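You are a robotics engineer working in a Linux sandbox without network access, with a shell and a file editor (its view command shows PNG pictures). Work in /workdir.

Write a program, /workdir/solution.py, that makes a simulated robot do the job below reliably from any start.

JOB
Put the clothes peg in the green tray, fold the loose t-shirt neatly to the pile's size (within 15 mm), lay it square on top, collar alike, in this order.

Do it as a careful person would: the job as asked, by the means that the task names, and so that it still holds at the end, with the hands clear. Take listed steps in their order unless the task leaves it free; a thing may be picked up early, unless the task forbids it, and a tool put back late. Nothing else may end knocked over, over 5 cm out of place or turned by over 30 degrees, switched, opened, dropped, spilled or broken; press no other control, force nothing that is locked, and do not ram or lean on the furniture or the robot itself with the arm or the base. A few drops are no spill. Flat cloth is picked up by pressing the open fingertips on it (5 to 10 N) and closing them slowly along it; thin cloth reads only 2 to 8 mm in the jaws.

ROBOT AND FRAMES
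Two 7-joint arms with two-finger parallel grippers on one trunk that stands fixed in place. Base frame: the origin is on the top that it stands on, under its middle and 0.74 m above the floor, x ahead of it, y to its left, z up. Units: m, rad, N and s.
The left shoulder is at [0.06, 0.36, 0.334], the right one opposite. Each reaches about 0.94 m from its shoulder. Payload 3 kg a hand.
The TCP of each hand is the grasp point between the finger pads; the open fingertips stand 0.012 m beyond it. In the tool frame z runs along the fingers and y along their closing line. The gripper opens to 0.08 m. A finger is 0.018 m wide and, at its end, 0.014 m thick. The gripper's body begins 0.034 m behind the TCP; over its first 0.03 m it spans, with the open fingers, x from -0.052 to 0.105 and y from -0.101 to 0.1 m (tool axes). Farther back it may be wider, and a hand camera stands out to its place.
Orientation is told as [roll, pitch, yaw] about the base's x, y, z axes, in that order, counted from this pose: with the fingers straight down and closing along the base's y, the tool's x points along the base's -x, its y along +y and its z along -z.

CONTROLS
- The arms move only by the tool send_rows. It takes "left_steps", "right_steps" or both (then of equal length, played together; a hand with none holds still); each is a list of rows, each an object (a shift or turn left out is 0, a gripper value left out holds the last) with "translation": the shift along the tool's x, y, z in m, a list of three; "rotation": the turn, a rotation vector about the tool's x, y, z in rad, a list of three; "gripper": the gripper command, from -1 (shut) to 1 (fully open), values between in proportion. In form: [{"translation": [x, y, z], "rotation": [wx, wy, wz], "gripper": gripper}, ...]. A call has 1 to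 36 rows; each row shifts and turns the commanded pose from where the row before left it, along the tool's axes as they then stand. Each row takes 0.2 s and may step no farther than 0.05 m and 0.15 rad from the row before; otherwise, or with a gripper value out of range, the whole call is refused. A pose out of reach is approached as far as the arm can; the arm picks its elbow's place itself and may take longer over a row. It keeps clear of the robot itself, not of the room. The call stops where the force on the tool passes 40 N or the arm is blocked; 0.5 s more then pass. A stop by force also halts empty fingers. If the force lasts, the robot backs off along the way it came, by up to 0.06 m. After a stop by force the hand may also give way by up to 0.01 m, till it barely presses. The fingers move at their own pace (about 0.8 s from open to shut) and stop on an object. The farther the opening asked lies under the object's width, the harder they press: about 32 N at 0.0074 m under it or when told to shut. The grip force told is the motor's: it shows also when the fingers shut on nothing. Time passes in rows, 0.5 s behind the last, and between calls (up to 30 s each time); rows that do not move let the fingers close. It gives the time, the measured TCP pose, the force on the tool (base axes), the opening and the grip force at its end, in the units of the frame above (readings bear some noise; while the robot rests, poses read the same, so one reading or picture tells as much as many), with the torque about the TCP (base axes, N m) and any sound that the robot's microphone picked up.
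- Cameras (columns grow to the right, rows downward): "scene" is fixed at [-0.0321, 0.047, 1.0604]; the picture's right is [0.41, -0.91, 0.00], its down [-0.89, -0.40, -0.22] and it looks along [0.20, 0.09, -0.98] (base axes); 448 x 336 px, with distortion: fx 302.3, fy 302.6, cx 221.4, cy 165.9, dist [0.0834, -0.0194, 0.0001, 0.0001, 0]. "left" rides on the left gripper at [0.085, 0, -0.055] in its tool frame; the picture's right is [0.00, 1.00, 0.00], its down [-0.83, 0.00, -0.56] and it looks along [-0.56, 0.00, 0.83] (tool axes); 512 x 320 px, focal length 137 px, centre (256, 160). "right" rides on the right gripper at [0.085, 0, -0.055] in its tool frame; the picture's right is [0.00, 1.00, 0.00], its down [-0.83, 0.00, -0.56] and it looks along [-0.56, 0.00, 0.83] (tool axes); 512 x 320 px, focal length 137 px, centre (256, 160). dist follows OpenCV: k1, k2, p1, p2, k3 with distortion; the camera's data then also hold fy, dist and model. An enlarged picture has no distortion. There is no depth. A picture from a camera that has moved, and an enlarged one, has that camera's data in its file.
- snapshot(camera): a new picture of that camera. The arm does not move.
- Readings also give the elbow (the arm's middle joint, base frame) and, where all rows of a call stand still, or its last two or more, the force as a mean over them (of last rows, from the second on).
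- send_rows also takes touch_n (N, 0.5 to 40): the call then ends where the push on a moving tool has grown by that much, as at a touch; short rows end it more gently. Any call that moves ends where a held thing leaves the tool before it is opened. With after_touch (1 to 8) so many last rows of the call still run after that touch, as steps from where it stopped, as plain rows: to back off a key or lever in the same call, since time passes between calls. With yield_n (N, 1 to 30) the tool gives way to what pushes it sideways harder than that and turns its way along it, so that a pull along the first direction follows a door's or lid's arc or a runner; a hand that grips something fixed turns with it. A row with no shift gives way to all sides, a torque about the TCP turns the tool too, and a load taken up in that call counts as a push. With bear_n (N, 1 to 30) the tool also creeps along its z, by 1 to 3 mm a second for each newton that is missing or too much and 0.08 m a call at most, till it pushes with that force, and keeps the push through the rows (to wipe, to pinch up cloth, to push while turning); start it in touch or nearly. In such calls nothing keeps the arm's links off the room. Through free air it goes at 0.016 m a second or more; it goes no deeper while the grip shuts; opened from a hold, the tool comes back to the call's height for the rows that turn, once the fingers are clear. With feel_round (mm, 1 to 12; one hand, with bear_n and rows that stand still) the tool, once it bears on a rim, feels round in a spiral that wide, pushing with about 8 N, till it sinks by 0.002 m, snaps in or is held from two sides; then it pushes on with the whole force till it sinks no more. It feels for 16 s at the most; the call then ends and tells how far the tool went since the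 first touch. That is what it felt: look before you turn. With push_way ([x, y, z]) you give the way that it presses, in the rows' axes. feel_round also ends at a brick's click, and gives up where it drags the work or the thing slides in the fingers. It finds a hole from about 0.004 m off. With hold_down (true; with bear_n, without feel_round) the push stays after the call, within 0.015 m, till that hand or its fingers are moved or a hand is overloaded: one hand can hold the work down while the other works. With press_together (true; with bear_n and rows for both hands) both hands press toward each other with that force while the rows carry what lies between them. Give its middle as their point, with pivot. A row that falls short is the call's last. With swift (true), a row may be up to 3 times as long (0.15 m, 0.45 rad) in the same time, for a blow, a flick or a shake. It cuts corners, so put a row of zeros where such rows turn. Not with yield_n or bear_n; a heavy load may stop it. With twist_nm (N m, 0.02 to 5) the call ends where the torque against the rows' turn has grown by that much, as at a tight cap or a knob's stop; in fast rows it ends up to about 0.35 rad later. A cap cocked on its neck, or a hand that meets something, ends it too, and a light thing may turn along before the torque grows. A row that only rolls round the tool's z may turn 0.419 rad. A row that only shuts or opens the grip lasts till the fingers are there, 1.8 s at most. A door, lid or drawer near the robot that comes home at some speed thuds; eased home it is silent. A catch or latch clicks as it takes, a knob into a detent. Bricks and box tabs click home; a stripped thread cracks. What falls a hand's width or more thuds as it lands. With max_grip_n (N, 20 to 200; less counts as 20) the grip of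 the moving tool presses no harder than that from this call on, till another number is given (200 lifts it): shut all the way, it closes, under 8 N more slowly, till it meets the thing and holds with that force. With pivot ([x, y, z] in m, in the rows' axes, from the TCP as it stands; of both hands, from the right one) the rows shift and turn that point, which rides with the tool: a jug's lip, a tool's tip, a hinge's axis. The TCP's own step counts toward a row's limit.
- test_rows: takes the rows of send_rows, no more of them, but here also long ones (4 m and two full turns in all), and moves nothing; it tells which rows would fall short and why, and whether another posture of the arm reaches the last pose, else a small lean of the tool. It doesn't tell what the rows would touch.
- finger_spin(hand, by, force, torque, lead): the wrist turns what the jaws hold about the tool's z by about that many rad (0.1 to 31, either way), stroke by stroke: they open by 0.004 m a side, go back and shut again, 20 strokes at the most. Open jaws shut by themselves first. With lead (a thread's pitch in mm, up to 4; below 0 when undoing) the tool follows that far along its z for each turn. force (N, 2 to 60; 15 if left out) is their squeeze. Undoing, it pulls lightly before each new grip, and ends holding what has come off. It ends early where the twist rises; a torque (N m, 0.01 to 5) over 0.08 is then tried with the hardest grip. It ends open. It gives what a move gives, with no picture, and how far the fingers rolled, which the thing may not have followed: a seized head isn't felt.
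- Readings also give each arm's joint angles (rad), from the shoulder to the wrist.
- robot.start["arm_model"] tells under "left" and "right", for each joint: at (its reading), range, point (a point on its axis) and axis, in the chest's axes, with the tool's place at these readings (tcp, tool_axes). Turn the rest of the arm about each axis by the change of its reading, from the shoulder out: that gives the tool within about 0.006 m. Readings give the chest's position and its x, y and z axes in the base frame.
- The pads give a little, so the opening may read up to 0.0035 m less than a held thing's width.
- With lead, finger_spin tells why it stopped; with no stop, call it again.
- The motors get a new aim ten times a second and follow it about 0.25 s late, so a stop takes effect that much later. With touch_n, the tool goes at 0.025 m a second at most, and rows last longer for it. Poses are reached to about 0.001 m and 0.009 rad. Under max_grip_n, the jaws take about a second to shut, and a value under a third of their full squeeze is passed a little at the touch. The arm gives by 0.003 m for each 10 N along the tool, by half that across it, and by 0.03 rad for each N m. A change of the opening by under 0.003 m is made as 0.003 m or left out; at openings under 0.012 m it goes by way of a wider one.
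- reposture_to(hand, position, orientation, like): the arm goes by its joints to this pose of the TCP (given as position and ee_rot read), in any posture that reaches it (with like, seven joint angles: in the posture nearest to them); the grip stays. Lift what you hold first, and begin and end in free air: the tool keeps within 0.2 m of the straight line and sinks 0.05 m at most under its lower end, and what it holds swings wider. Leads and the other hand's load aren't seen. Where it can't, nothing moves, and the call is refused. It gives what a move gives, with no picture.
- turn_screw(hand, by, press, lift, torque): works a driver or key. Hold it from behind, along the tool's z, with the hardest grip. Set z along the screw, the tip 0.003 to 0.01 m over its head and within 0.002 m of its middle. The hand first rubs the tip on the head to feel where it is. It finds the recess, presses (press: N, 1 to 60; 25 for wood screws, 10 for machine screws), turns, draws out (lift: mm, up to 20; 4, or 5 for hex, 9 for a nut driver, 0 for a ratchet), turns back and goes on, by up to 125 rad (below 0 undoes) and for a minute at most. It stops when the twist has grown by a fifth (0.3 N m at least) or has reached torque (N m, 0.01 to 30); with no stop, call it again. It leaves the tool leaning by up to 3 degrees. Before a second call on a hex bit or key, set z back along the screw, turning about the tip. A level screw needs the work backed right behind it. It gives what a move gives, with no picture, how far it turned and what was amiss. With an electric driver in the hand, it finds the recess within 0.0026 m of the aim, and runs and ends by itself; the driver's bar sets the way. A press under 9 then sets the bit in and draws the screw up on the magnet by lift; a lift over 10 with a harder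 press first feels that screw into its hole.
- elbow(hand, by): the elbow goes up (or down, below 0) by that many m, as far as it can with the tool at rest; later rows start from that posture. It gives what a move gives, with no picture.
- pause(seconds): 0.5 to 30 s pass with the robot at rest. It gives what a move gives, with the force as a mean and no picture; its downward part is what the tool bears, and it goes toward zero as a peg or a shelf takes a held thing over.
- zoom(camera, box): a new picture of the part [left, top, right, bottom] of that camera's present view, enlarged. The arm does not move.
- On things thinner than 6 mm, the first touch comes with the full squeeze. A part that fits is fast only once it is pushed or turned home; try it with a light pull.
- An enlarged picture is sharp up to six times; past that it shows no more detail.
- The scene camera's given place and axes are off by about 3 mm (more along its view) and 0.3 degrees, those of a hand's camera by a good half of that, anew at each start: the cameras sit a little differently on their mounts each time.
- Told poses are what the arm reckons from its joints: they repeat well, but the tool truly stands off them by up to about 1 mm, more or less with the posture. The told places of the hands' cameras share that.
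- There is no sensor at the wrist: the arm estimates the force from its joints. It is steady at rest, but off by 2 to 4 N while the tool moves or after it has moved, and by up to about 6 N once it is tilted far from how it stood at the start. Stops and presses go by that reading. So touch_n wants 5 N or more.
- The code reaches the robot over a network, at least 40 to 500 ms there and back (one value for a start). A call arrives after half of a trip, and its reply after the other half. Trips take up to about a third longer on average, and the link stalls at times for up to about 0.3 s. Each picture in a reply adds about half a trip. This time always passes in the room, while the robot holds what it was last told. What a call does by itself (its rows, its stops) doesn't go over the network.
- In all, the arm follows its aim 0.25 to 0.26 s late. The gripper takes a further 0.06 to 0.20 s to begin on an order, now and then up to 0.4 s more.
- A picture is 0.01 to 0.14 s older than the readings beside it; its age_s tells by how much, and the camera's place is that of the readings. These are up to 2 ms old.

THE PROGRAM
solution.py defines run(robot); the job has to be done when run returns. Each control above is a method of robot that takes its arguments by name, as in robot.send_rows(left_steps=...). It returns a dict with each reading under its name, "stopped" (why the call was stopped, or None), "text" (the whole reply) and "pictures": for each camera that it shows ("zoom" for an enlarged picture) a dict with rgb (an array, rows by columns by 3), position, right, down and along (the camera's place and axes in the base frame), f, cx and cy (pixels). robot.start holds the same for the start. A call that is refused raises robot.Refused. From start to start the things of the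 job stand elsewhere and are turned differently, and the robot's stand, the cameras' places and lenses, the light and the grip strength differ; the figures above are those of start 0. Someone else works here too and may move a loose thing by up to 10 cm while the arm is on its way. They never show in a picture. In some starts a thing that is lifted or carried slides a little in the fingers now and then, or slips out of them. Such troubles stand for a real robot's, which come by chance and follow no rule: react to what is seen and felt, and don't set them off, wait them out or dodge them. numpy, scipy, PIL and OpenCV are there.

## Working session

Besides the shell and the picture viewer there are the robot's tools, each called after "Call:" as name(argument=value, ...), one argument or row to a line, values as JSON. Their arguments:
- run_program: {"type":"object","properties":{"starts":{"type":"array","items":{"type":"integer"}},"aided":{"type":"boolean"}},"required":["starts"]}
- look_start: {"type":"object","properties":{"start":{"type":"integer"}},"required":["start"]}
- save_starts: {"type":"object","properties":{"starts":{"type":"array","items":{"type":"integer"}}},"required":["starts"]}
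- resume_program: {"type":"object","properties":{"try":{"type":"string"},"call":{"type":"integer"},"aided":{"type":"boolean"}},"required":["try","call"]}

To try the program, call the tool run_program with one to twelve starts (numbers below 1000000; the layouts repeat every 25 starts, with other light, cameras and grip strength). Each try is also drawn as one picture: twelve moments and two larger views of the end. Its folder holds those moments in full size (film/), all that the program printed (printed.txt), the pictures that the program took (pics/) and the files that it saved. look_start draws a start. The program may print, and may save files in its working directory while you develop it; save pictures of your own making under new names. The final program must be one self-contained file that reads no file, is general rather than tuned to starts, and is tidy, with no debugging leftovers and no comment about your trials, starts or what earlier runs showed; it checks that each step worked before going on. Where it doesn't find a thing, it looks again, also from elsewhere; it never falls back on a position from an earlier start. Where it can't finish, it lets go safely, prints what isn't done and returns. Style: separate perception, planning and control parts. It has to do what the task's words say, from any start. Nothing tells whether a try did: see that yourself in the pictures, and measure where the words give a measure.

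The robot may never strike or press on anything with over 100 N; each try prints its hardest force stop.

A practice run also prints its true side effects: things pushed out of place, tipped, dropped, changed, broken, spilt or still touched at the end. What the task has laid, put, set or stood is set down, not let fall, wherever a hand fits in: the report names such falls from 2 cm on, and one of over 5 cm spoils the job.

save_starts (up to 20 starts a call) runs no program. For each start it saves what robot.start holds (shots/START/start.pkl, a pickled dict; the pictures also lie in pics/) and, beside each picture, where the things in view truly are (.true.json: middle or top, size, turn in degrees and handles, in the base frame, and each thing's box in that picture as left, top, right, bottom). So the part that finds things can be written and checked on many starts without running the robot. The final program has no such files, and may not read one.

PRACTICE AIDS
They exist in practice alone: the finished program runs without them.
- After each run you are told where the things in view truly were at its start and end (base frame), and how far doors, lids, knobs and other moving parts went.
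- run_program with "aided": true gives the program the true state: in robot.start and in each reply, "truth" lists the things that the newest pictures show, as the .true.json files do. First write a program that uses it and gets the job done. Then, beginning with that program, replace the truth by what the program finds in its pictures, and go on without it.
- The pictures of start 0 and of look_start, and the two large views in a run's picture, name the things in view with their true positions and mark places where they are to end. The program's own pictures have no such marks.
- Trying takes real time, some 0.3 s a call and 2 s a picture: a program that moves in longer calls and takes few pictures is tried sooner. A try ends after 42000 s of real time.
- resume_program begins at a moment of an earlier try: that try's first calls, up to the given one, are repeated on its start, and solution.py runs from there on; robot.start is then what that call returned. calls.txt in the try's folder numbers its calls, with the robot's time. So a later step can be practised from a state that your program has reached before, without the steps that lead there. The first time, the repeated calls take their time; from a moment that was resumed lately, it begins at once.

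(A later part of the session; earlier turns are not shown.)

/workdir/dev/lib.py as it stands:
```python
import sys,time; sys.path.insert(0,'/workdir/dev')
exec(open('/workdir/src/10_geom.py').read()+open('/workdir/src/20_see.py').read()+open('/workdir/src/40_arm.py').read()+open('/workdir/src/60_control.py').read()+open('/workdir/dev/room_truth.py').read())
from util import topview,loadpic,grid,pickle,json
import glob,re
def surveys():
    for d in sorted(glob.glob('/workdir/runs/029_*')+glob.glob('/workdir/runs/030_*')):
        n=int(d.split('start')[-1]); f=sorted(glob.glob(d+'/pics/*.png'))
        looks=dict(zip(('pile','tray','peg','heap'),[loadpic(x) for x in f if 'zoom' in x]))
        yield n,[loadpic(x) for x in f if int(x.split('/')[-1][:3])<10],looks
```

View /workdir/dev/a.png

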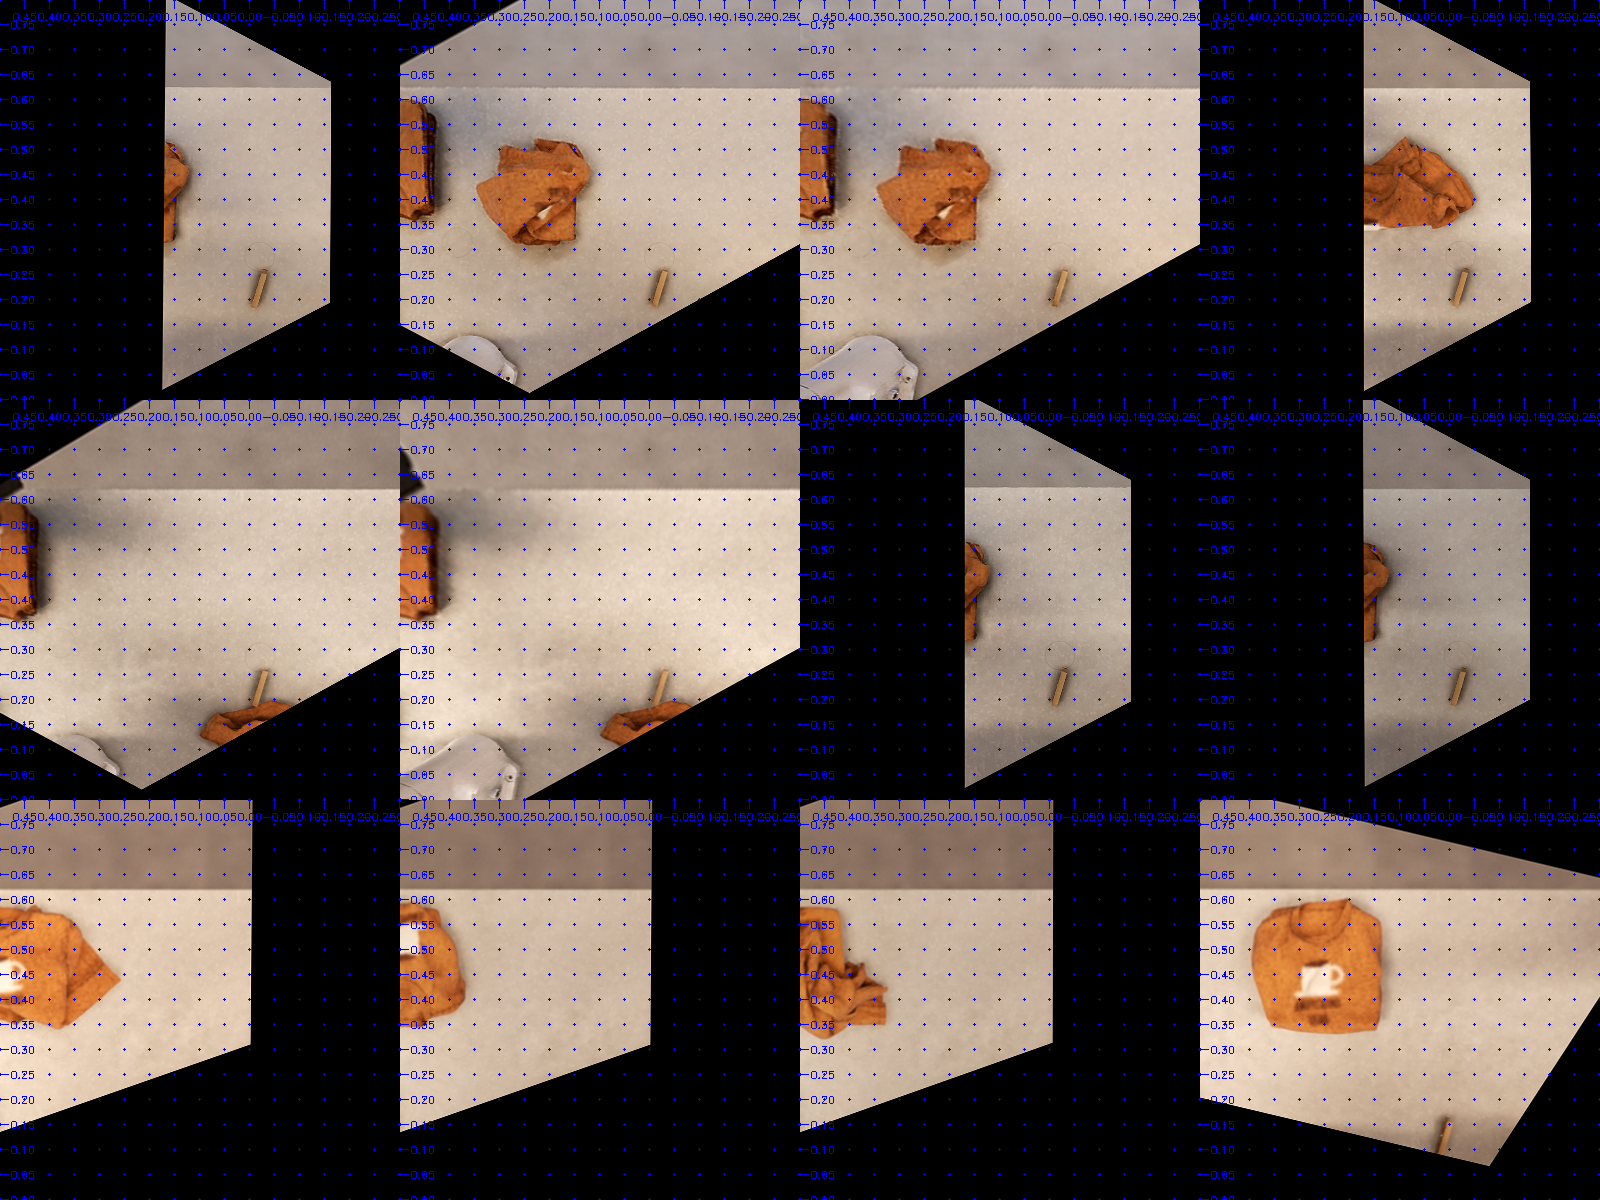

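```bash
cd /workdir && python dev/truthroom.py; for r in 022 023 024; do echo == $r; sed -n '/^def run/,$p' runs/${r}_start55/solution.py; done
```

```text
0 [0.71 0.71] front -0.376 back 0.379 pile [ 0.54 -0.22] -3 tray [0.56 0.03] heap [ 0.3  -0.08]
1 [ 0.71 -0.71] front -0.276 back 0.479 pile [ 0.73 -0.1 ] 18 tray [0.62 0.14] heap [0.43 0.03]
2 [0.71 0.71] front -0.377 back 0.378 pile [ 0.59 -0.24] 1 tray [0.74 0.01] heap [ 0.37 -0.06]
3 [0.71 0.71] front -0.376 back 0.379 pile [ 0.59 -0.21] -9 tray [0.52 0.04] heap [ 0.23 -0.08]
4 [ 0.71 -0.71] front -0.276 back 0.479 pile [ 0.79 -0.09] -4 tray [0.7 0.2] heap [ 0.45 -0.04]
5 [0. 1.] front -0.620 back 0.135 pile [ 0.51 -0.47] 1 tray [ 0.59 -0.16] heap [ 0.23 -0.4 ]
6 [0.71 0.71] front -0.376 back 0.379 pile [ 0.49 -0.17] 3 tray [0.58 0.08] heap [ 0.24 -0.13]
7 [0.71 0.71] front -0.377 back 0.378 pile [ 0.73 -0.22] -6 tray [0.6  0.12] heap [ 0.4  -0.08]
8 [0.71 0.71] front -0.377 back 0.378 pile [ 0.72 -0.21] 15 tray [0.59 0.06] heap [ 0.41 -0.12]
9 [0.71 0.71] front -0.377 back 0.378 pile [ 0.67 -0.18] 12 tray [0.69 0.11] heap [ 0.4  -0.12]
10 [0.71 0.71] front -0.377 back 0.378 pile [ 0.71 -0.22] -10 tray [0.57 0.06] heap [ 0.4  -0.17]
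11 [0.71 0.71] front -0.377 back 0.378 pile [ 0.6  -0.22] -4 tray [0.64 0.06] heap [ 0.41 -0.1 ]
12 [0.71 0.71] front -0.376 back 0.379 pile [ 0.57 -0.19] 14 tray [0.64 0.06] heap [ 0.25 -0.09]
13 [0.71 0.71] front -0.377 back 0.378 pile [ 0.73 -0.2 ] 21 tray [0.66 0.1 ] heap [ 0.35 -0.14]
14 [0.71 0.71] front -0.377 back 0.378 pile [ 0.74 -0.2 ] 16 tray [0.59 0.1 ] heap [ 0.4  -0.08]
15 [ 0.71 -0.71] front -0.276 back 0.479 pile [ 0.76 -0.13] 5 tray [0.64 0.22] heap [ 0.48 -0.01]
16 [0.71 0.71] front -0.377 back 0.378 pile [ 0.68 -0.18] -17 tray [0.64 0.08] heap [ 0.42 -0.12]
17 [0.71 0.71] front -0.377 back 0.378 pile [ 0.64 -0.19] 13 tray [0.62 0.11] heap [ 0.38 -0.04]
18 [0.71 0.71] front -0.377 back 0.378 pile [ 0.66 -0.18] -20 tray [0.71 0.09] heap [ 0.38 -0.15]
19 [0.71 0.71] front -0.377 back 0.378 pile [ 0.72 -0.21] 19 tray [0.6  0.08] heap [ 0.42 -0.15]
20 [0.71 0.71] front -0.376 back 0.379 pile [ 0.56 -0.2 ] -9 tray [0.62 0.06] heap [ 0.23 -0.11]
21 [ 0.71 -0.71] front -0.276 back 0.479 pile [ 0.76 -0.09] -14 tray [0.72 0.21] heap [0.49 0.01]
22 [0.71 0.71] front -0.377 back 0.378 pile [ 0.7  -0.23] 9 tray [0.59 0.03] heap [ 0.37 -0.15]
23 [ 0.71 -0.71] front -0.276 back 0.479 pile [ 0.53 -0.08] -1 tray [0.59 0.15] heap [0.31 0.06]
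24 [ 0.71 -0.71] front -0.276 back 0.479 pile [ 0.51 -0.11] -2 tray [0.47 0.12] heap [0.21 0.02]
== 022
def runno(): return int(os.getcwd().split('/')[-1].split('_')[0])
class TrueRoom:
    def __init__(s,n):
        r=truth_room(n); s.r=r; a=heading(r['along'])
        s.table=Box(r['along']*(r['s0']+r['s1'])/2+r['back']*(r['front_t']+r['back_t'])/2,a,(r['s1']-r['s0'],r['back_t']-r['front_t']))
        s.pile=Box(r['pile']['centre'][:2],math.radians(r['pile']['yaw']+90),(0.229,0.189),0.042)
        s.tray=Box(r['tray']['centre'][:2],math.radians(r['tray']['yaw']),(0.13,0.10),0.028)
        s.sign=Box(r['sign'],a,(0.21,0.117),0.134)
    def wall_gap(s,p):
        l=s.table.local(p); a=s.table.size[0]/2-0.03-np.abs(l[...,0]); b=s.table.size[1]/2-l[...,1]
        return np.minimum(b+0.095,np.hypot(np.maximum(a,0),np.maximum(b,0))+np.minimum(np.maximum(a,b),0))
    def things(s): return [s.pile,s.tray,s.sign]
def load_arms(n):
    m=pickle.load(open(f'/workdir/shots/{n%25}/start.pkl','rb'))['arm_model']
    return {h:Arm(h,m[h],np.array([0,0,0.334])) for h in HANDS}


LOG=open('log.txt','w')
def log(*a): print(*a,file=LOG,flush=True)
def cloth(r):
    for t in (r.get('truth') or []):
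        if isinstance(t,dict) and t.get('name')=='orange t-shirt': return t
class LogRobot:
    def __init__(s,r): s.r=r; s.start=r.start; s.Refused=r.Refused; s.n=0; s.t=time.time(); s.truth=r.start
    def __getattr__(s,name):
        def call(**k):
            t=time.time(); cpu=t-s.t; s.n+=1
            try: r=getattr(s.r,name)(**k)
            except s.r.Refused as e:
                log(f'#{s.n} {name} REFUSED {str(e)[:300]}'); s.t=time.time(); raise
            s.t=time.time(); n=len(k.get('left_steps') or k.get('right_steps') or [])
            if r.get('truth'): s.truth=r
            log(f'#{s.n} {name} {k.get("hand") or k.get("camera") or n} cpu {cpu:.1f} real {s.t-t:.1f}s t={r.get("time_s")} stop={r.get("stopped")}')
            if 'left_position' in r:
                for h in HANDS:
                    if h==k.get('hand') or h+'_steps' in k or name=='pause': log(f'    {h} p={r.get(h+"_position")} rot={r.get(h+"_ee_rot")} F={r.get(h+"_force")} w={r.get(h+"_gripper_width")} g={r.get(h+"_grasp_force")} J={r[h+"_joint angles"]}')
            extra=[l for l in r['text'].split('\n') if not l.startswith(('left_','right_','time_s','chest','left joints','right joints','taken','stops so far')) and 'times; it has' not in l]
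            if extra: log('    TEXT',' | '.join(extra)[:400])
            c=cloth(r)
            if c and name=='send_rows': log('    cloth',c['own_corners'],'neck',c['neck'],'open',c['lies_open'],'top',c['top_z'])
            return r
        return call


def setup(robot):
    robot=LogRobot(robot); n=startno()
    return robot,Hands(robot,ArmPlanner(load_arms(n),TrueRoom(n)))
def rise(H,hs=HANDS,z=0.2,**k):
    hs=[h for h in hs if H.pose(h)[2]<z-0.03]
    if hs: H.play({h:[raised(H.pose(h),z)] for h in hs},**k)
def look(H,c):
    rise(H); P=H.planner; c=np.array(c)
    H.go_to({'left':P.park('left',c),'right':P.arms['right'].posture(pose(c+0.03*direction(0.6),0.46,0.6,pitch=0.25))})
    H.call('zoom',camera='right',box=[112,10,400,190])
    return cloth(H.call('snapshot',camera='right'))
def full(paths,slack):
    out={}
    for h,p in paths.items():
        a,b=raised(p[0],p[0][2]+0.115),raised(p[-1],p[-1][2]+0.1)
        if len(paths)==2:
            for w,i in ((a,0),(b,-1)):
                d=p[i][:2]-paths[OTHER[h]][i][:2]; w[:2]+=unit(d)*max(0,0.26-np.linalg.norm(d))/2
        out[h]=[a,*p,b]
    return out,[LOW,*slack,LOW]
def op(H,paths,slack,step=0.035,opening=PINCH_OPENING,release=0.035,hold=False,cuts=(),bear=None,wipe=None):
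    paths,slack=full(paths,slack); P=H.planner; hs=list(paths)
    idle={h:P.park(h,paths[hs[0]][1][:2]) for h in HANDS if h not in paths}
    route,spare=P.route(idle,paths,slack); log('route spare',round(spare,3))
    rise(H); H.go_to({**idle,**{h:P.arms[h].posture(route[h][0]) for h in hs}})
    for h in hs: route[h][:,5]+=2*math.pi*round((H.pose(h)[5]-route[h][0,5])/2/math.pi)
    if not (H.play({h:[raised(route[h][1],route[h][1,2]+0.04)] for h in hs},opening=opening) and H.play({h:[route[h][1]] for h in hs},step=0.015)): raise Trouble('approach')
    if bear: H.call('send_rows',**{h+'_steps':[{'gripper':2*w/0.08-1} for w in np.linspace(opening,0,6)[[0,0,1,2,3,4,5,5]]] for h in hs},bear_n=bear)
    else: log('held',H.pinch(hs))
    b=[2,*[c+1 for c in cuts],len(slack)-1]
    for i,j in zip(b,b[1:]):
        ok=H.move({h:route[h][i:j] for h in hs},slack[i:j],step=step); log('ok',ok)
        if not ok: raise Trouble('short')
        if j<len(slack)-1: H.call('snapshot',camera='scene')
    if not hold:
        H.set_opening(hs,release); w=np.r_[wipe if wipe is not None else (0,0),0,0,0,0]
        if wipe is not None: H.play({h:[H.pose(h)+w] for h in hs},step=0.015)
        H.play({h:[raised(H.pose(h),H.pose(h)[2]+0.04),route[h][-1]+w] for h in hs})
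def op2(H,a,b,slack,**k):
    o=[{'left':a,'right':b},{'left':b,'right':a}]; s=[H.planner.route({},*full(p,slack))[1] for p in o]; log('assign',s)
    op(H,o[int(np.argmax(s))],slack,**k)
def fold_path(g,p0,n,yaw,k=0.0,zend=0.028,hs=0.85,zp=0.015):
    d=(np.array(g)-p0)@n; foot=g-d*n; e=d-k
    return [pose(g,zp,yaw),pose(foot+0.7*d*n,0.015+0.6*d*hs+0.005,yaw),pose(foot,0.022+d*hs,yaw),pose(foot-0.7*e*n,0.022+0.55*d*hs,yaw),pose(foot-e*n,zend,yaw)]
FOLD=[PINCHING,LOW,LOW,LOW,SETTING_DOWN]
def look2(H,c,hand,yaw=None):
    rise(H); P=H.planner; c=np.array(c); yaw=heading(c-SHOULDER[hand]) if yaw is None else yaw
    H.go_to({OTHER[hand]:P.park(OTHER[hand],c),hand:P.arms[hand].posture(pose(c+0.03*direction(yaw),0.46,yaw,pitch=0.25))})
    H.call('zoom',camera=hand,box=[112,10,400,190])
    return cloth(H.call('snapshot',camera=hand))
def B(H,t,pts,sg):
    oc=np.array(t['own_corners'])[:,:2]
    hl,hr=(oc[0],oc[1]) if oc[0,1]>oc[1,1] else (oc[1],oc[0])
    u=unit(hl-hr); n=left_of(u)*sg
    gl,gr=hl-0.017*u+0.010*n,hr+0.017*u+0.010*n
    y=heading(u); h=dist(gl,gr)/2-0.002
    op(H,{'left':[pose(gl,0.015,y)]+[pose((x,h+0.02),z,1.57) for x,z in pts],'right':[pose(gr,0.015,y)]+[pose((x,-h+0.02),z,1.57) for x,z in pts]},[PINCHING,ALOFT,ALOFT,ALOFT,ALOFT,LOW,SETTING_DOWN],cuts=[4],opening=0.025,release=0.018,step=0.04,wipe=(-0.035*sg,0))
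def run(robot):
    robot,H=setup(robot)
    t=cloth(H.call('snapshot',camera='right'))
    B(H,t,[(0.28,0.25),(0.26,0.47),(0.14,0.47),(0.15,0.43),(0.50,0.10),(0.585,0.022)],-1)
    t=look(H,(0.38,0.02))
== 023
def runno(): return int(os.getcwd().split('/')[-1].split('_')[0])
class TrueRoom:
    def __init__(s,n):
        r=truth_room(n); s.r=r; a=heading(r['along'])
        s.table=Box(r['along']*(r['s0']+r['s1'])/2+r['back']*(r['front_t']+r['back_t'])/2,a,(r['s1']-r['s0'],r['back_t']-r['front_t']))
        s.pile=Box(r['pile']['centre'][:2],math.radians(r['pile']['yaw']+90),(0.229,0.189),0.042)
        s.tray=Box(r['tray']['centre'][:2],math.radians(r['tray']['yaw']),(0.13,0.10),0.028)
        s.sign=Box(r['sign'],a,(0.21,0.117),0.134)
    def wall_gap(s,p):
        l=s.table.local(p); a=s.table.size[0]/2-0.03-np.abs(l[...,0]); b=s.table.size[1]/2-l[...,1]
        return np.minimum(b+0.095,np.hypot(np.maximum(a,0),np.maximum(b,0))+np.minimum(np.maximum(a,b),0))
    def things(s): return [s.pile,s.tray,s.sign]
def load_arms(n):
    m=pickle.load(open(f'/workdir/shots/{n%25}/start.pkl','rb'))['arm_model']
    return {h:Arm(h,m[h],np.array([0,0,0.334])) for h in HANDS}


LOG=open('log.txt','w')
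def log(*a): print(*a,file=LOG,flush=True)
def cloth(r):
    for t in (r.get('truth') or []):
        if isinstance(t,dict) and t.get('name')=='orange t-shirt': return t
class LogRobot:
    def __init__(s,r): s.r=r; s.start=r.start; s.Refused=r.Refused; s.n=0; s.t=time.time(); s.truth=r.start
    def __getattr__(s,name):
        def call(**k):
            t=time.time(); cpu=t-s.t; s.n+=1
            try: r=getattr(s.r,name)(**k)
            except s.r.Refused as e:
                log(f'#{s.n} {name} REFUSED {str(e)[:300]}'); s.t=time.time(); raise
            s.t=time.time(); n=len(k.get('left_steps') or k.get('right_steps') or [])
            if r.get('truth'): s.truth=r
            log(f'#{s.n} {name} {k.get("hand") or k.get("camera") or n} cpu {cpu:.1f} real {s.t-t:.1f}s t={r.get("time_s")} stop={r.get("stopped")}')
            if 'left_position' in r:
                for h in HANDS:
                    if h==k.get('hand') or h+'_steps' in k or name=='pause': log(f'    {h} p={r.get(h+"_position")} rot={r.get(h+"_ee_rot")} F={r.get(h+"_force")} w={r.get(h+"_gripper_width")} g={r.get(h+"_grasp_force")} J={r[h+"_joint angles"]}')
            extra=[l for l in r['text'].split('\n') if not l.startswith(('left_','right_','time_s','chest','left joints','right joints','taken','stops so far')) and 'times; it has' not in l]
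            if extra: log('    TEXT',' | '.join(extra)[:400])
            c=cloth(r)
            if c and name=='send_rows': log('    cloth',c['own_corners'],'neck',c['neck'],'open',c['lies_open'],'top',c['top_z'])
            return r
        return call


def setup(robot):
    robot=LogRobot(robot); n=startno()
    return robot,Hands(robot,ArmPlanner(load_arms(n),TrueRoom(n)))
def rise(H,hs=HANDS,z=0.2,**k):
    hs=[h for h in hs if H.pose(h)[2]<z-0.03]
    if hs: H.play({h:[raised(H.pose(h),z)] for h in hs},**k)
def look(H,c):
    rise(H); P=H.planner; c=np.array(c)
    H.go_to({'left':P.park('left',c),'right':P.arms['right'].posture(pose(c+0.03*direction(0.6),0.46,0.6,pitch=0.25))})
    H.call('zoom',camera='right',box=[112,10,400,190])
    return cloth(H.call('snapshot',camera='right'))
def full(paths,slack):
    out={}
    for h,p in paths.items():
        a,b=raised(p[0],p[0][2]+0.115),raised(p[-1],p[-1][2]+0.1)
        if len(paths)==2:
            for w,i in ((a,0),(b,-1)):
                d=p[i][:2]-paths[OTHER[h]][i][:2]; w[:2]+=unit(d)*max(0,0.26-np.linalg.norm(d))/2
        out[h]=[a,*p,b]
    return out,[LOW,*slack,LOW]
def op(H,paths,slack,step=0.035,opening=PINCH_OPENING,release=0.035,hold=False,cuts=(),bear=None,wipe=None):
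    paths,slack=full(paths,slack); P=H.planner; hs=list(paths)
    idle={h:P.park(h,paths[hs[0]][1][:2]) for h in HANDS if h not in paths}
    route,spare=P.route(idle,paths,slack); log('route spare',round(spare,3))
    rise(H); H.go_to({**idle,**{h:P.arms[h].posture(route[h][0]) for h in hs}})
    for h in hs: route[h][:,5]+=2*math.pi*round((H.pose(h)[5]-route[h][0,5])/2/math.pi)
    if not (H.play({h:[raised(route[h][1],route[h][1,2]+0.04)] for h in hs},opening=opening) and H.play({h:[route[h][1]] for h in hs},step=0.015)): raise Trouble('approach')
    if bear: H.call('send_rows',**{h+'_steps':[{'gripper':2*w/0.08-1} for w in np.linspace(opening,0,6)[[0,0,1,2,3,4,5,5]]] for h in hs},bear_n=bear)
    else: log('held',H.pinch(hs))
    b=[2,*[c+1 for c in cuts],len(slack)-1]
    for i,j in zip(b,b[1:]):
        ok=H.move({h:route[h][i:j] for h in hs},slack[i:j],step=step); log('ok',ok)
        if not ok: raise Trouble('short')
        if j<len(slack)-1: H.call('snapshot',camera='scene')
    if not hold:
        H.set_opening(hs,release); w=np.r_[wipe if wipe is not None else (0,0),0,0,0,0]
        if wipe is not None: H.play({h:[H.pose(h)+w] for h in hs},step=0.015)
        H.play({h:[raised(H.pose(h),H.pose(h)[2]+0.04),route[h][-1]+w] for h in hs})
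def op2(H,a,b,slack,**k):
    o=[{'left':a,'right':b},{'left':b,'right':a}]; s=[H.planner.route({},*full(p,slack))[1] for p in o]; log('assign',s)
    op(H,o[int(np.argmax(s))],slack,**k)
def fold_path(g,p0,n,yaw,k=0.0,zend=0.028,hs=0.85,zp=0.015):
    d=(np.array(g)-p0)@n; foot=g-d*n; e=d-k
    return [pose(g,zp,yaw),pose(foot+0.7*d*n,0.015+0.6*d*hs+0.005,yaw),pose(foot,0.022+d*hs,yaw),pose(foot-0.7*e*n,0.022+0.55*d*hs,yaw),pose(foot-e*n,zend,yaw)]
FOLD=[PINCHING,LOW,LOW,LOW,SETTING_DOWN]
def look2(H,c,hand,yaw=None):
    rise(H); P=H.planner; c=np.array(c); yaw=heading(c-SHOULDER[hand]) if yaw is None else yaw
    H.go_to({OTHER[hand]:P.park(OTHER[hand],c),hand:P.arms[hand].posture(pose(c+0.03*direction(yaw),0.46,yaw,pitch=0.25))})
    H.call('zoom',camera=hand,box=[112,10,400,190])
    return cloth(H.call('snapshot',camera=hand))
def run(robot):
    robot,H=setup(robot); A=np.array
    n=A([0,1.]); p0=A([0,0.112])
    op2(H,fold_path(A([0.583,0.145]),p0,n,0,zend=0.028),fold_path(A([0.283,0.168]),p0,n,0,zend=0.03,zp=0.016),FOLD,opening=0.025,release=0.02,step=0.03,wipe=(0,-0.02))
    look(H,(0.38,0.02))
    n=A([0,-1.]); p0=A([0,-0.087])
    op2(H,fold_path(A([0.592,-0.119]),p0,n,0,zend=0.028),fold_path(A([0.295,-0.182]),p0,n,0,zend=0.035),FOLD,opening=0.025,release=0.02,step=0.03,wipe=(0,0.02))
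    look(H,(0.38,0.02))
== 024
def runno(): return int(os.getcwd().split('/')[-1].split('_')[0])
class TrueRoom:
    def __init__(s,n):
        r=truth_room(n); s.r=r; a=heading(r['along'])
        s.table=Box(r['along']*(r['s0']+r['s1'])/2+r['back']*(r['front_t']+r['back_t'])/2,a,(r['s1']-r['s0'],r['back_t']-r['front_t']))
        s.pile=Box(r['pile']['centre'][:2],math.radians(r['pile']['yaw']+90),(0.229,0.189),0.042)
        s.tray=Box(r['tray']['centre'][:2],math.radians(r['tray']['yaw']),(0.13,0.10),0.028)
        s.sign=Box(r['sign'],a,(0.21,0.117),0.134)
    def wall_gap(s,p):
        l=s.table.local(p); a=s.table.size[0]/2-0.03-np.abs(l[...,0]); b=s.table.size[1]/2-l[...,1]
        return np.minimum(b+0.095,np.hypot(np.maximum(a,0),np.maximum(b,0))+np.minimum(np.maximum(a,b),0))
    def things(s): return [s.pile,s.tray,s.sign]
def load_arms(n):
    m=pickle.load(open(f'/workdir/shots/{n%25}/start.pkl','rb'))['arm_model']
    return {h:Arm(h,m[h],np.array([0,0,0.334])) for h in HANDS}


LOG=open('log.txt','w')
def log(*a): print(*a,file=LOG,flush=True)
def cloth(r):
    for t in (r.get('truth') or []):
        if isinstance(t,dict) and t.get('name')=='orange t-shirt': return t
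class LogRobot:
    def __init__(s,r): s.r=r; s.start=r.start; s.Refused=r.Refused; s.n=0; s.t=time.time(); s.truth=r.start
    def __getattr__(s,name):
        def call(**k):
            t=time.time(); cpu=t-s.t; s.n+=1
            try: r=getattr(s.r,name)(**k)
            except s.r.Refused as e:
                log(f'#{s.n} {name} REFUSED {str(e)[:300]}'); s.t=time.time(); raise
            s.t=time.time(); n=len(k.get('left_steps') or k.get('right_steps') or [])
            if r.get('truth'): s.truth=r
            log(f'#{s.n} {name} {k.get("hand") or k.get("camera") or n} cpu {cpu:.1f} real {s.t-t:.1f}s t={r.get("time_s")} stop={r.get("stopped")}')
            if 'left_position' in r:
                for h in HANDS:
                    if h==k.get('hand') or h+'_steps' in k or name=='pause': log(f'    {h} p={r.get(h+"_position")} rot={r.get(h+"_ee_rot")} F={r.get(h+"_force")} w={r.get(h+"_gripper_width")} g={r.get(h+"_grasp_force")} J={r[h+"_joint angles"]}')
            extra=[l for l in r['text'].split('\n') if not l.startswith(('left_','right_','time_s','chest','left joints','right joints','taken','stops so far')) and 'times; it has' not in l]
            if extra: log('    TEXT',' | '.join(extra)[:400])
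            c=cloth(r)
            if c and name=='send_rows': log('    cloth',c['own_corners'],'neck',c['neck'],'open',c['lies_open'],'top',c['top_z'])
            return r
        return call


def setup(robot):
    robot=LogRobot(robot); n=startno()
    return robot,Hands(robot,ArmPlanner(load_arms(n),TrueRoom(n)))
def rise(H,hs=HANDS,z=0.2,**k):
    hs=[h for h in hs if H.pose(h)[2]<z-0.03]
    if hs: H.play({h:[raised(H.pose(h),z)] for h in hs},**k)
def look(H,c):
    rise(H); P=H.planner; c=np.array(c)
    H.go_to({'left':P.park('left',c),'right':P.arms['right'].posture(pose(c+0.03*direction(0.6),0.46,0.6,pitch=0.25))})
    H.call('zoom',camera='right',box=[112,10,400,190])
    return cloth(H.call('snapshot',camera='right'))
def full(paths,slack):
    out={}
    for h,p in paths.items():
        a,b=raised(p[0],p[0][2]+0.115),raised(p[-1],p[-1][2]+0.1)
        if len(paths)==2:
            for w,i in ((a,0),(b,-1)):
                d=p[i][:2]-paths[OTHER[h]][i][:2]; w[:2]+=unit(d)*max(0,0.26-np.linalg.norm(d))/2
        out[h]=[a,*p,b]
    return out,[LOW,*slack,LOW]
def op(H,paths,slack,step=0.035,opening=PINCH_OPENING,release=0.035,hold=False,cuts=(),bear=None,wipe=None):
    paths,slack=full(paths,slack); P=H.planner; hs=list(paths)
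    idle={h:P.park(h,paths[hs[0]][1][:2]) for h in HANDS if h not in paths}
    route,spare=P.route(idle,paths,slack); log('route spare',round(spare,3))
    rise(H); H.go_to({**idle,**{h:P.arms[h].posture(route[h][0]) for h in hs}})
    for h in hs: route[h][:,5]+=2*math.pi*round((H.pose(h)[5]-route[h][0,5])/2/math.pi)
    if not (H.play({h:[raised(route[h][1],route[h][1,2]+0.04)] for h in hs},opening=opening) and H.play({h:[route[h][1]] for h in hs},step=0.015)): raise Trouble('approach')
    if bear: H.call('send_rows',**{h+'_steps':[{'gripper':2*w/0.08-1} for w in np.linspace(opening,0,6)[[0,0,1,2,3,4,5,5]]] for h in hs},bear_n=bear)
    else: log('held',H.pinch(hs))
    b=[2,*[c+1 for c in cuts],len(slack)-1]
    for i,j in zip(b,b[1:]):
        ok=H.move({h:route[h][i:j] for h in hs},slack[i:j],step=step); log('ok',ok)
        if not ok: raise Trouble('short')
        if j<len(slack)-1: H.call('snapshot',camera='scene')
    if not hold:
        H.set_opening(hs,release); w=np.r_[wipe if wipe is not None else (0,0),0,0,0,0]
        if wipe is not None: H.play({h:[H.pose(h)+w] for h in hs},step=0.015)
        H.play({h:[raised(H.pose(h),H.pose(h)[2]+0.04),route[h][-1]+w] for h in hs})
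def op2(H,a,b,slack,**k):
    o=[{'left':a,'right':b},{'left':b,'right':a}]; s=[H.planner.route({},*full(p,slack))[1] for p in o]; log('assign',s)
    op(H,o[int(np.argmax(s))],slack,**k)
def fold_path(g,p0,n,yaw,k=0.0,zend=0.028,hs=0.85,zp=0.015):
    d=(np.array(g)-p0)@n; foot=g-d*n; e=d-k
    return [pose(g,zp,yaw),pose(foot+0.7*d*n,0.015+0.6*d*hs+0.005,yaw),pose(foot,0.022+d*hs,yaw),pose(foot-0.7*e*n,0.022+0.55*d*hs,yaw),pose(foot-e*n,zend,yaw)]
FOLD=[PINCHING,LOW,LOW,LOW,SETTING_DOWN]
def look2(H,c,hand,yaw=None):
    rise(H); P=H.planner; c=np.array(c); yaw=heading(c-SHOULDER[hand]) if yaw is None else yaw
    H.go_to({OTHER[hand]:P.park(OTHER[hand],c),hand:P.arms[hand].posture(pose(c+0.03*direction(yaw),0.46,yaw,pitch=0.25))})
    H.call('zoom',camera=hand,box=[112,10,400,190])
    return cloth(H.call('snapshot',camera=hand))
def run(robot):
    robot,H=setup(robot); A=np.array
    n=A([-1,0.]); s=0.06; p0=A([0.432-s,0]); P={}
    for h,g in (('left',A([0.243,0.094])),('right',A([0.24,-0.054]))):
        f=fold_path(g-[s,0],p0,n,1.57,zend=0.042,hs=0.9)
        P[h]=[pose(g,0.017,1.57),raised(f[0],0.035)]+f[1:]
    op(H,P,[PINCHING,LOW]+FOLD[1:],opening=0.025,release=0.02,step=0.03,wipe=(0.04,0))
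    look(H,(0.48,0.02))
    H.go_to({'right':H.planner.park('right',A([0.4,0.1]))})
```

```bash
cd /workdir/dev && python search.py > /tmp/search.txt; head -0 /tmp/search.txt; awk '{print $1,$2,$3,$4,$5,$6,$7,$8,$9}' /tmp/search.txt | paste - - | cut -c1-150
```

```text
0 1 0.013 [0.33 0.13] h 215 {'tab-1': 0.013}	0 -1 0.013 [0.33 0.14] h 65 {'B': 0.013,
1 1 0.047 [ 0.39 -0.05] h 230 {'D1':	1 -1 0.041 [ 0.37 -0.09] h 35 {'B':
2 1 0.025 [0.37 0.17] h 225 {'D1': 0.026,	2 -1 0.013 [0.33 0.14] h 65 {'B': 0.013,
3 1 0.008 [0.34 0.07] h 135 {'D1': 0.008,	3 -1 0.01 [0.32 0.14] h 65 {'B': 0.01,
4 1 0.054 [ 0.39 -0.13] h 140 {'B':	4 -1 0.052 [ 0.39 -0.09] h 45 {'B':
5 1 0.052 [ 0.38 -0.03] h 165 {'B':	5 -1 0.053 [0.35 0. ] h 0 {'D1':
6 1 0.022 [0.37 0.17] h 225 {'D1': 0.026,	6 -1 0.013 [0.33 0.14] h 65 {'B': 0.013,
7 1 0.025 [0.37 0.17] h 225 {'D1': 0.026,	7 -1 0.013 [0.33 0.14] h 65 {'B': 0.013,
8 1 0.018 [0.35 0.15] h 220 {'D1': 0.023,	8 -1 0.013 [0.33 0.14] h 65 {'B': 0.013,
9 1 0.025 [0.37 0.17] h 225 {'D1': 0.026,	9 -1 0.013 [0.33 0.14] h 65 {'B': 0.013,
10 1 0.014 [0.33 0.13] h 215 {'tab-1': 0.014,	10 -1 0.013 [0.33 0.14] h 65 {'B': 0.013,
11 1 0.025 [0.37 0.17] h 225 {'D1': 0.026,	11 -1 0.013 [0.33 0.14] h 65 {'B': 0.013,
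12 1 0.025 [0.37 0.17] h 225 {'D1': 0.026,	12 -1 0.013 [0.33 0.14] h 65 {'B': 0.013,
13 1 0.025 [0.37 0.17] h 225 {'D1': 0.026,	13 -1 0.013 [0.33 0.14] h 65 {'B': 0.013,
14 1 0.025 [0.37 0.17] h 225 {'D1': 0.026,	14 -1 0.013 [0.33 0.14] h 65 {'B': 0.013,
15 1 0.048 [ 0.4 -0.06] h 225 {'D1':	15 -1 0.05 [ 0.38 -0.08] h 45 {'B':
16 1 0.025 [0.37 0.17] h 225 {'D1': 0.026,	16 -1 0.013 [0.33 0.14] h 65 {'B': 0.013,
17 1 0.025 [0.37 0.17] h 225 {'D1': 0.026,	17 -1 0.013 [0.33 0.14] h 65 {'B': 0.013,
18 1 0.025 [0.37 0.17] h 225 {'D1': 0.026,	18 -1 0.013 [0.33 0.14] h 65 {'B': 0.013,
19 1 0.019 [0.35 0.15] h 220 {'D1': 0.023,	19 -1 0.013 [0.33 0.14] h 65 {'B': 0.013,
20 1 0.018 [0.35 0.15] h 220 {'D1': 0.023,	20 -1 0.013 [0.33 0.14] h 65 {'B': 0.013,
21 1 0.057 [ 0.39 -0.13] h 140 {'B':	21 -1 0.052 [ 0.39 -0.09] h 45 {'B':
22 1 0.014 [0.33 0.13] h 215 {'tab-1': 0.014}	22 -1 0.013 [0.33 0.14] h 65 {'B': 0.013,
23 1 0.039 [ 0.33 -0.01] h 245 {'B':	23 -1 0.025 [0.32 0.01] h 255 {'B': 0.025,
24 1 0.015 [0.27 0. ] h 250 {'B':	24 -1 0.015 [0.27 0. ] h 250 {'B':
```

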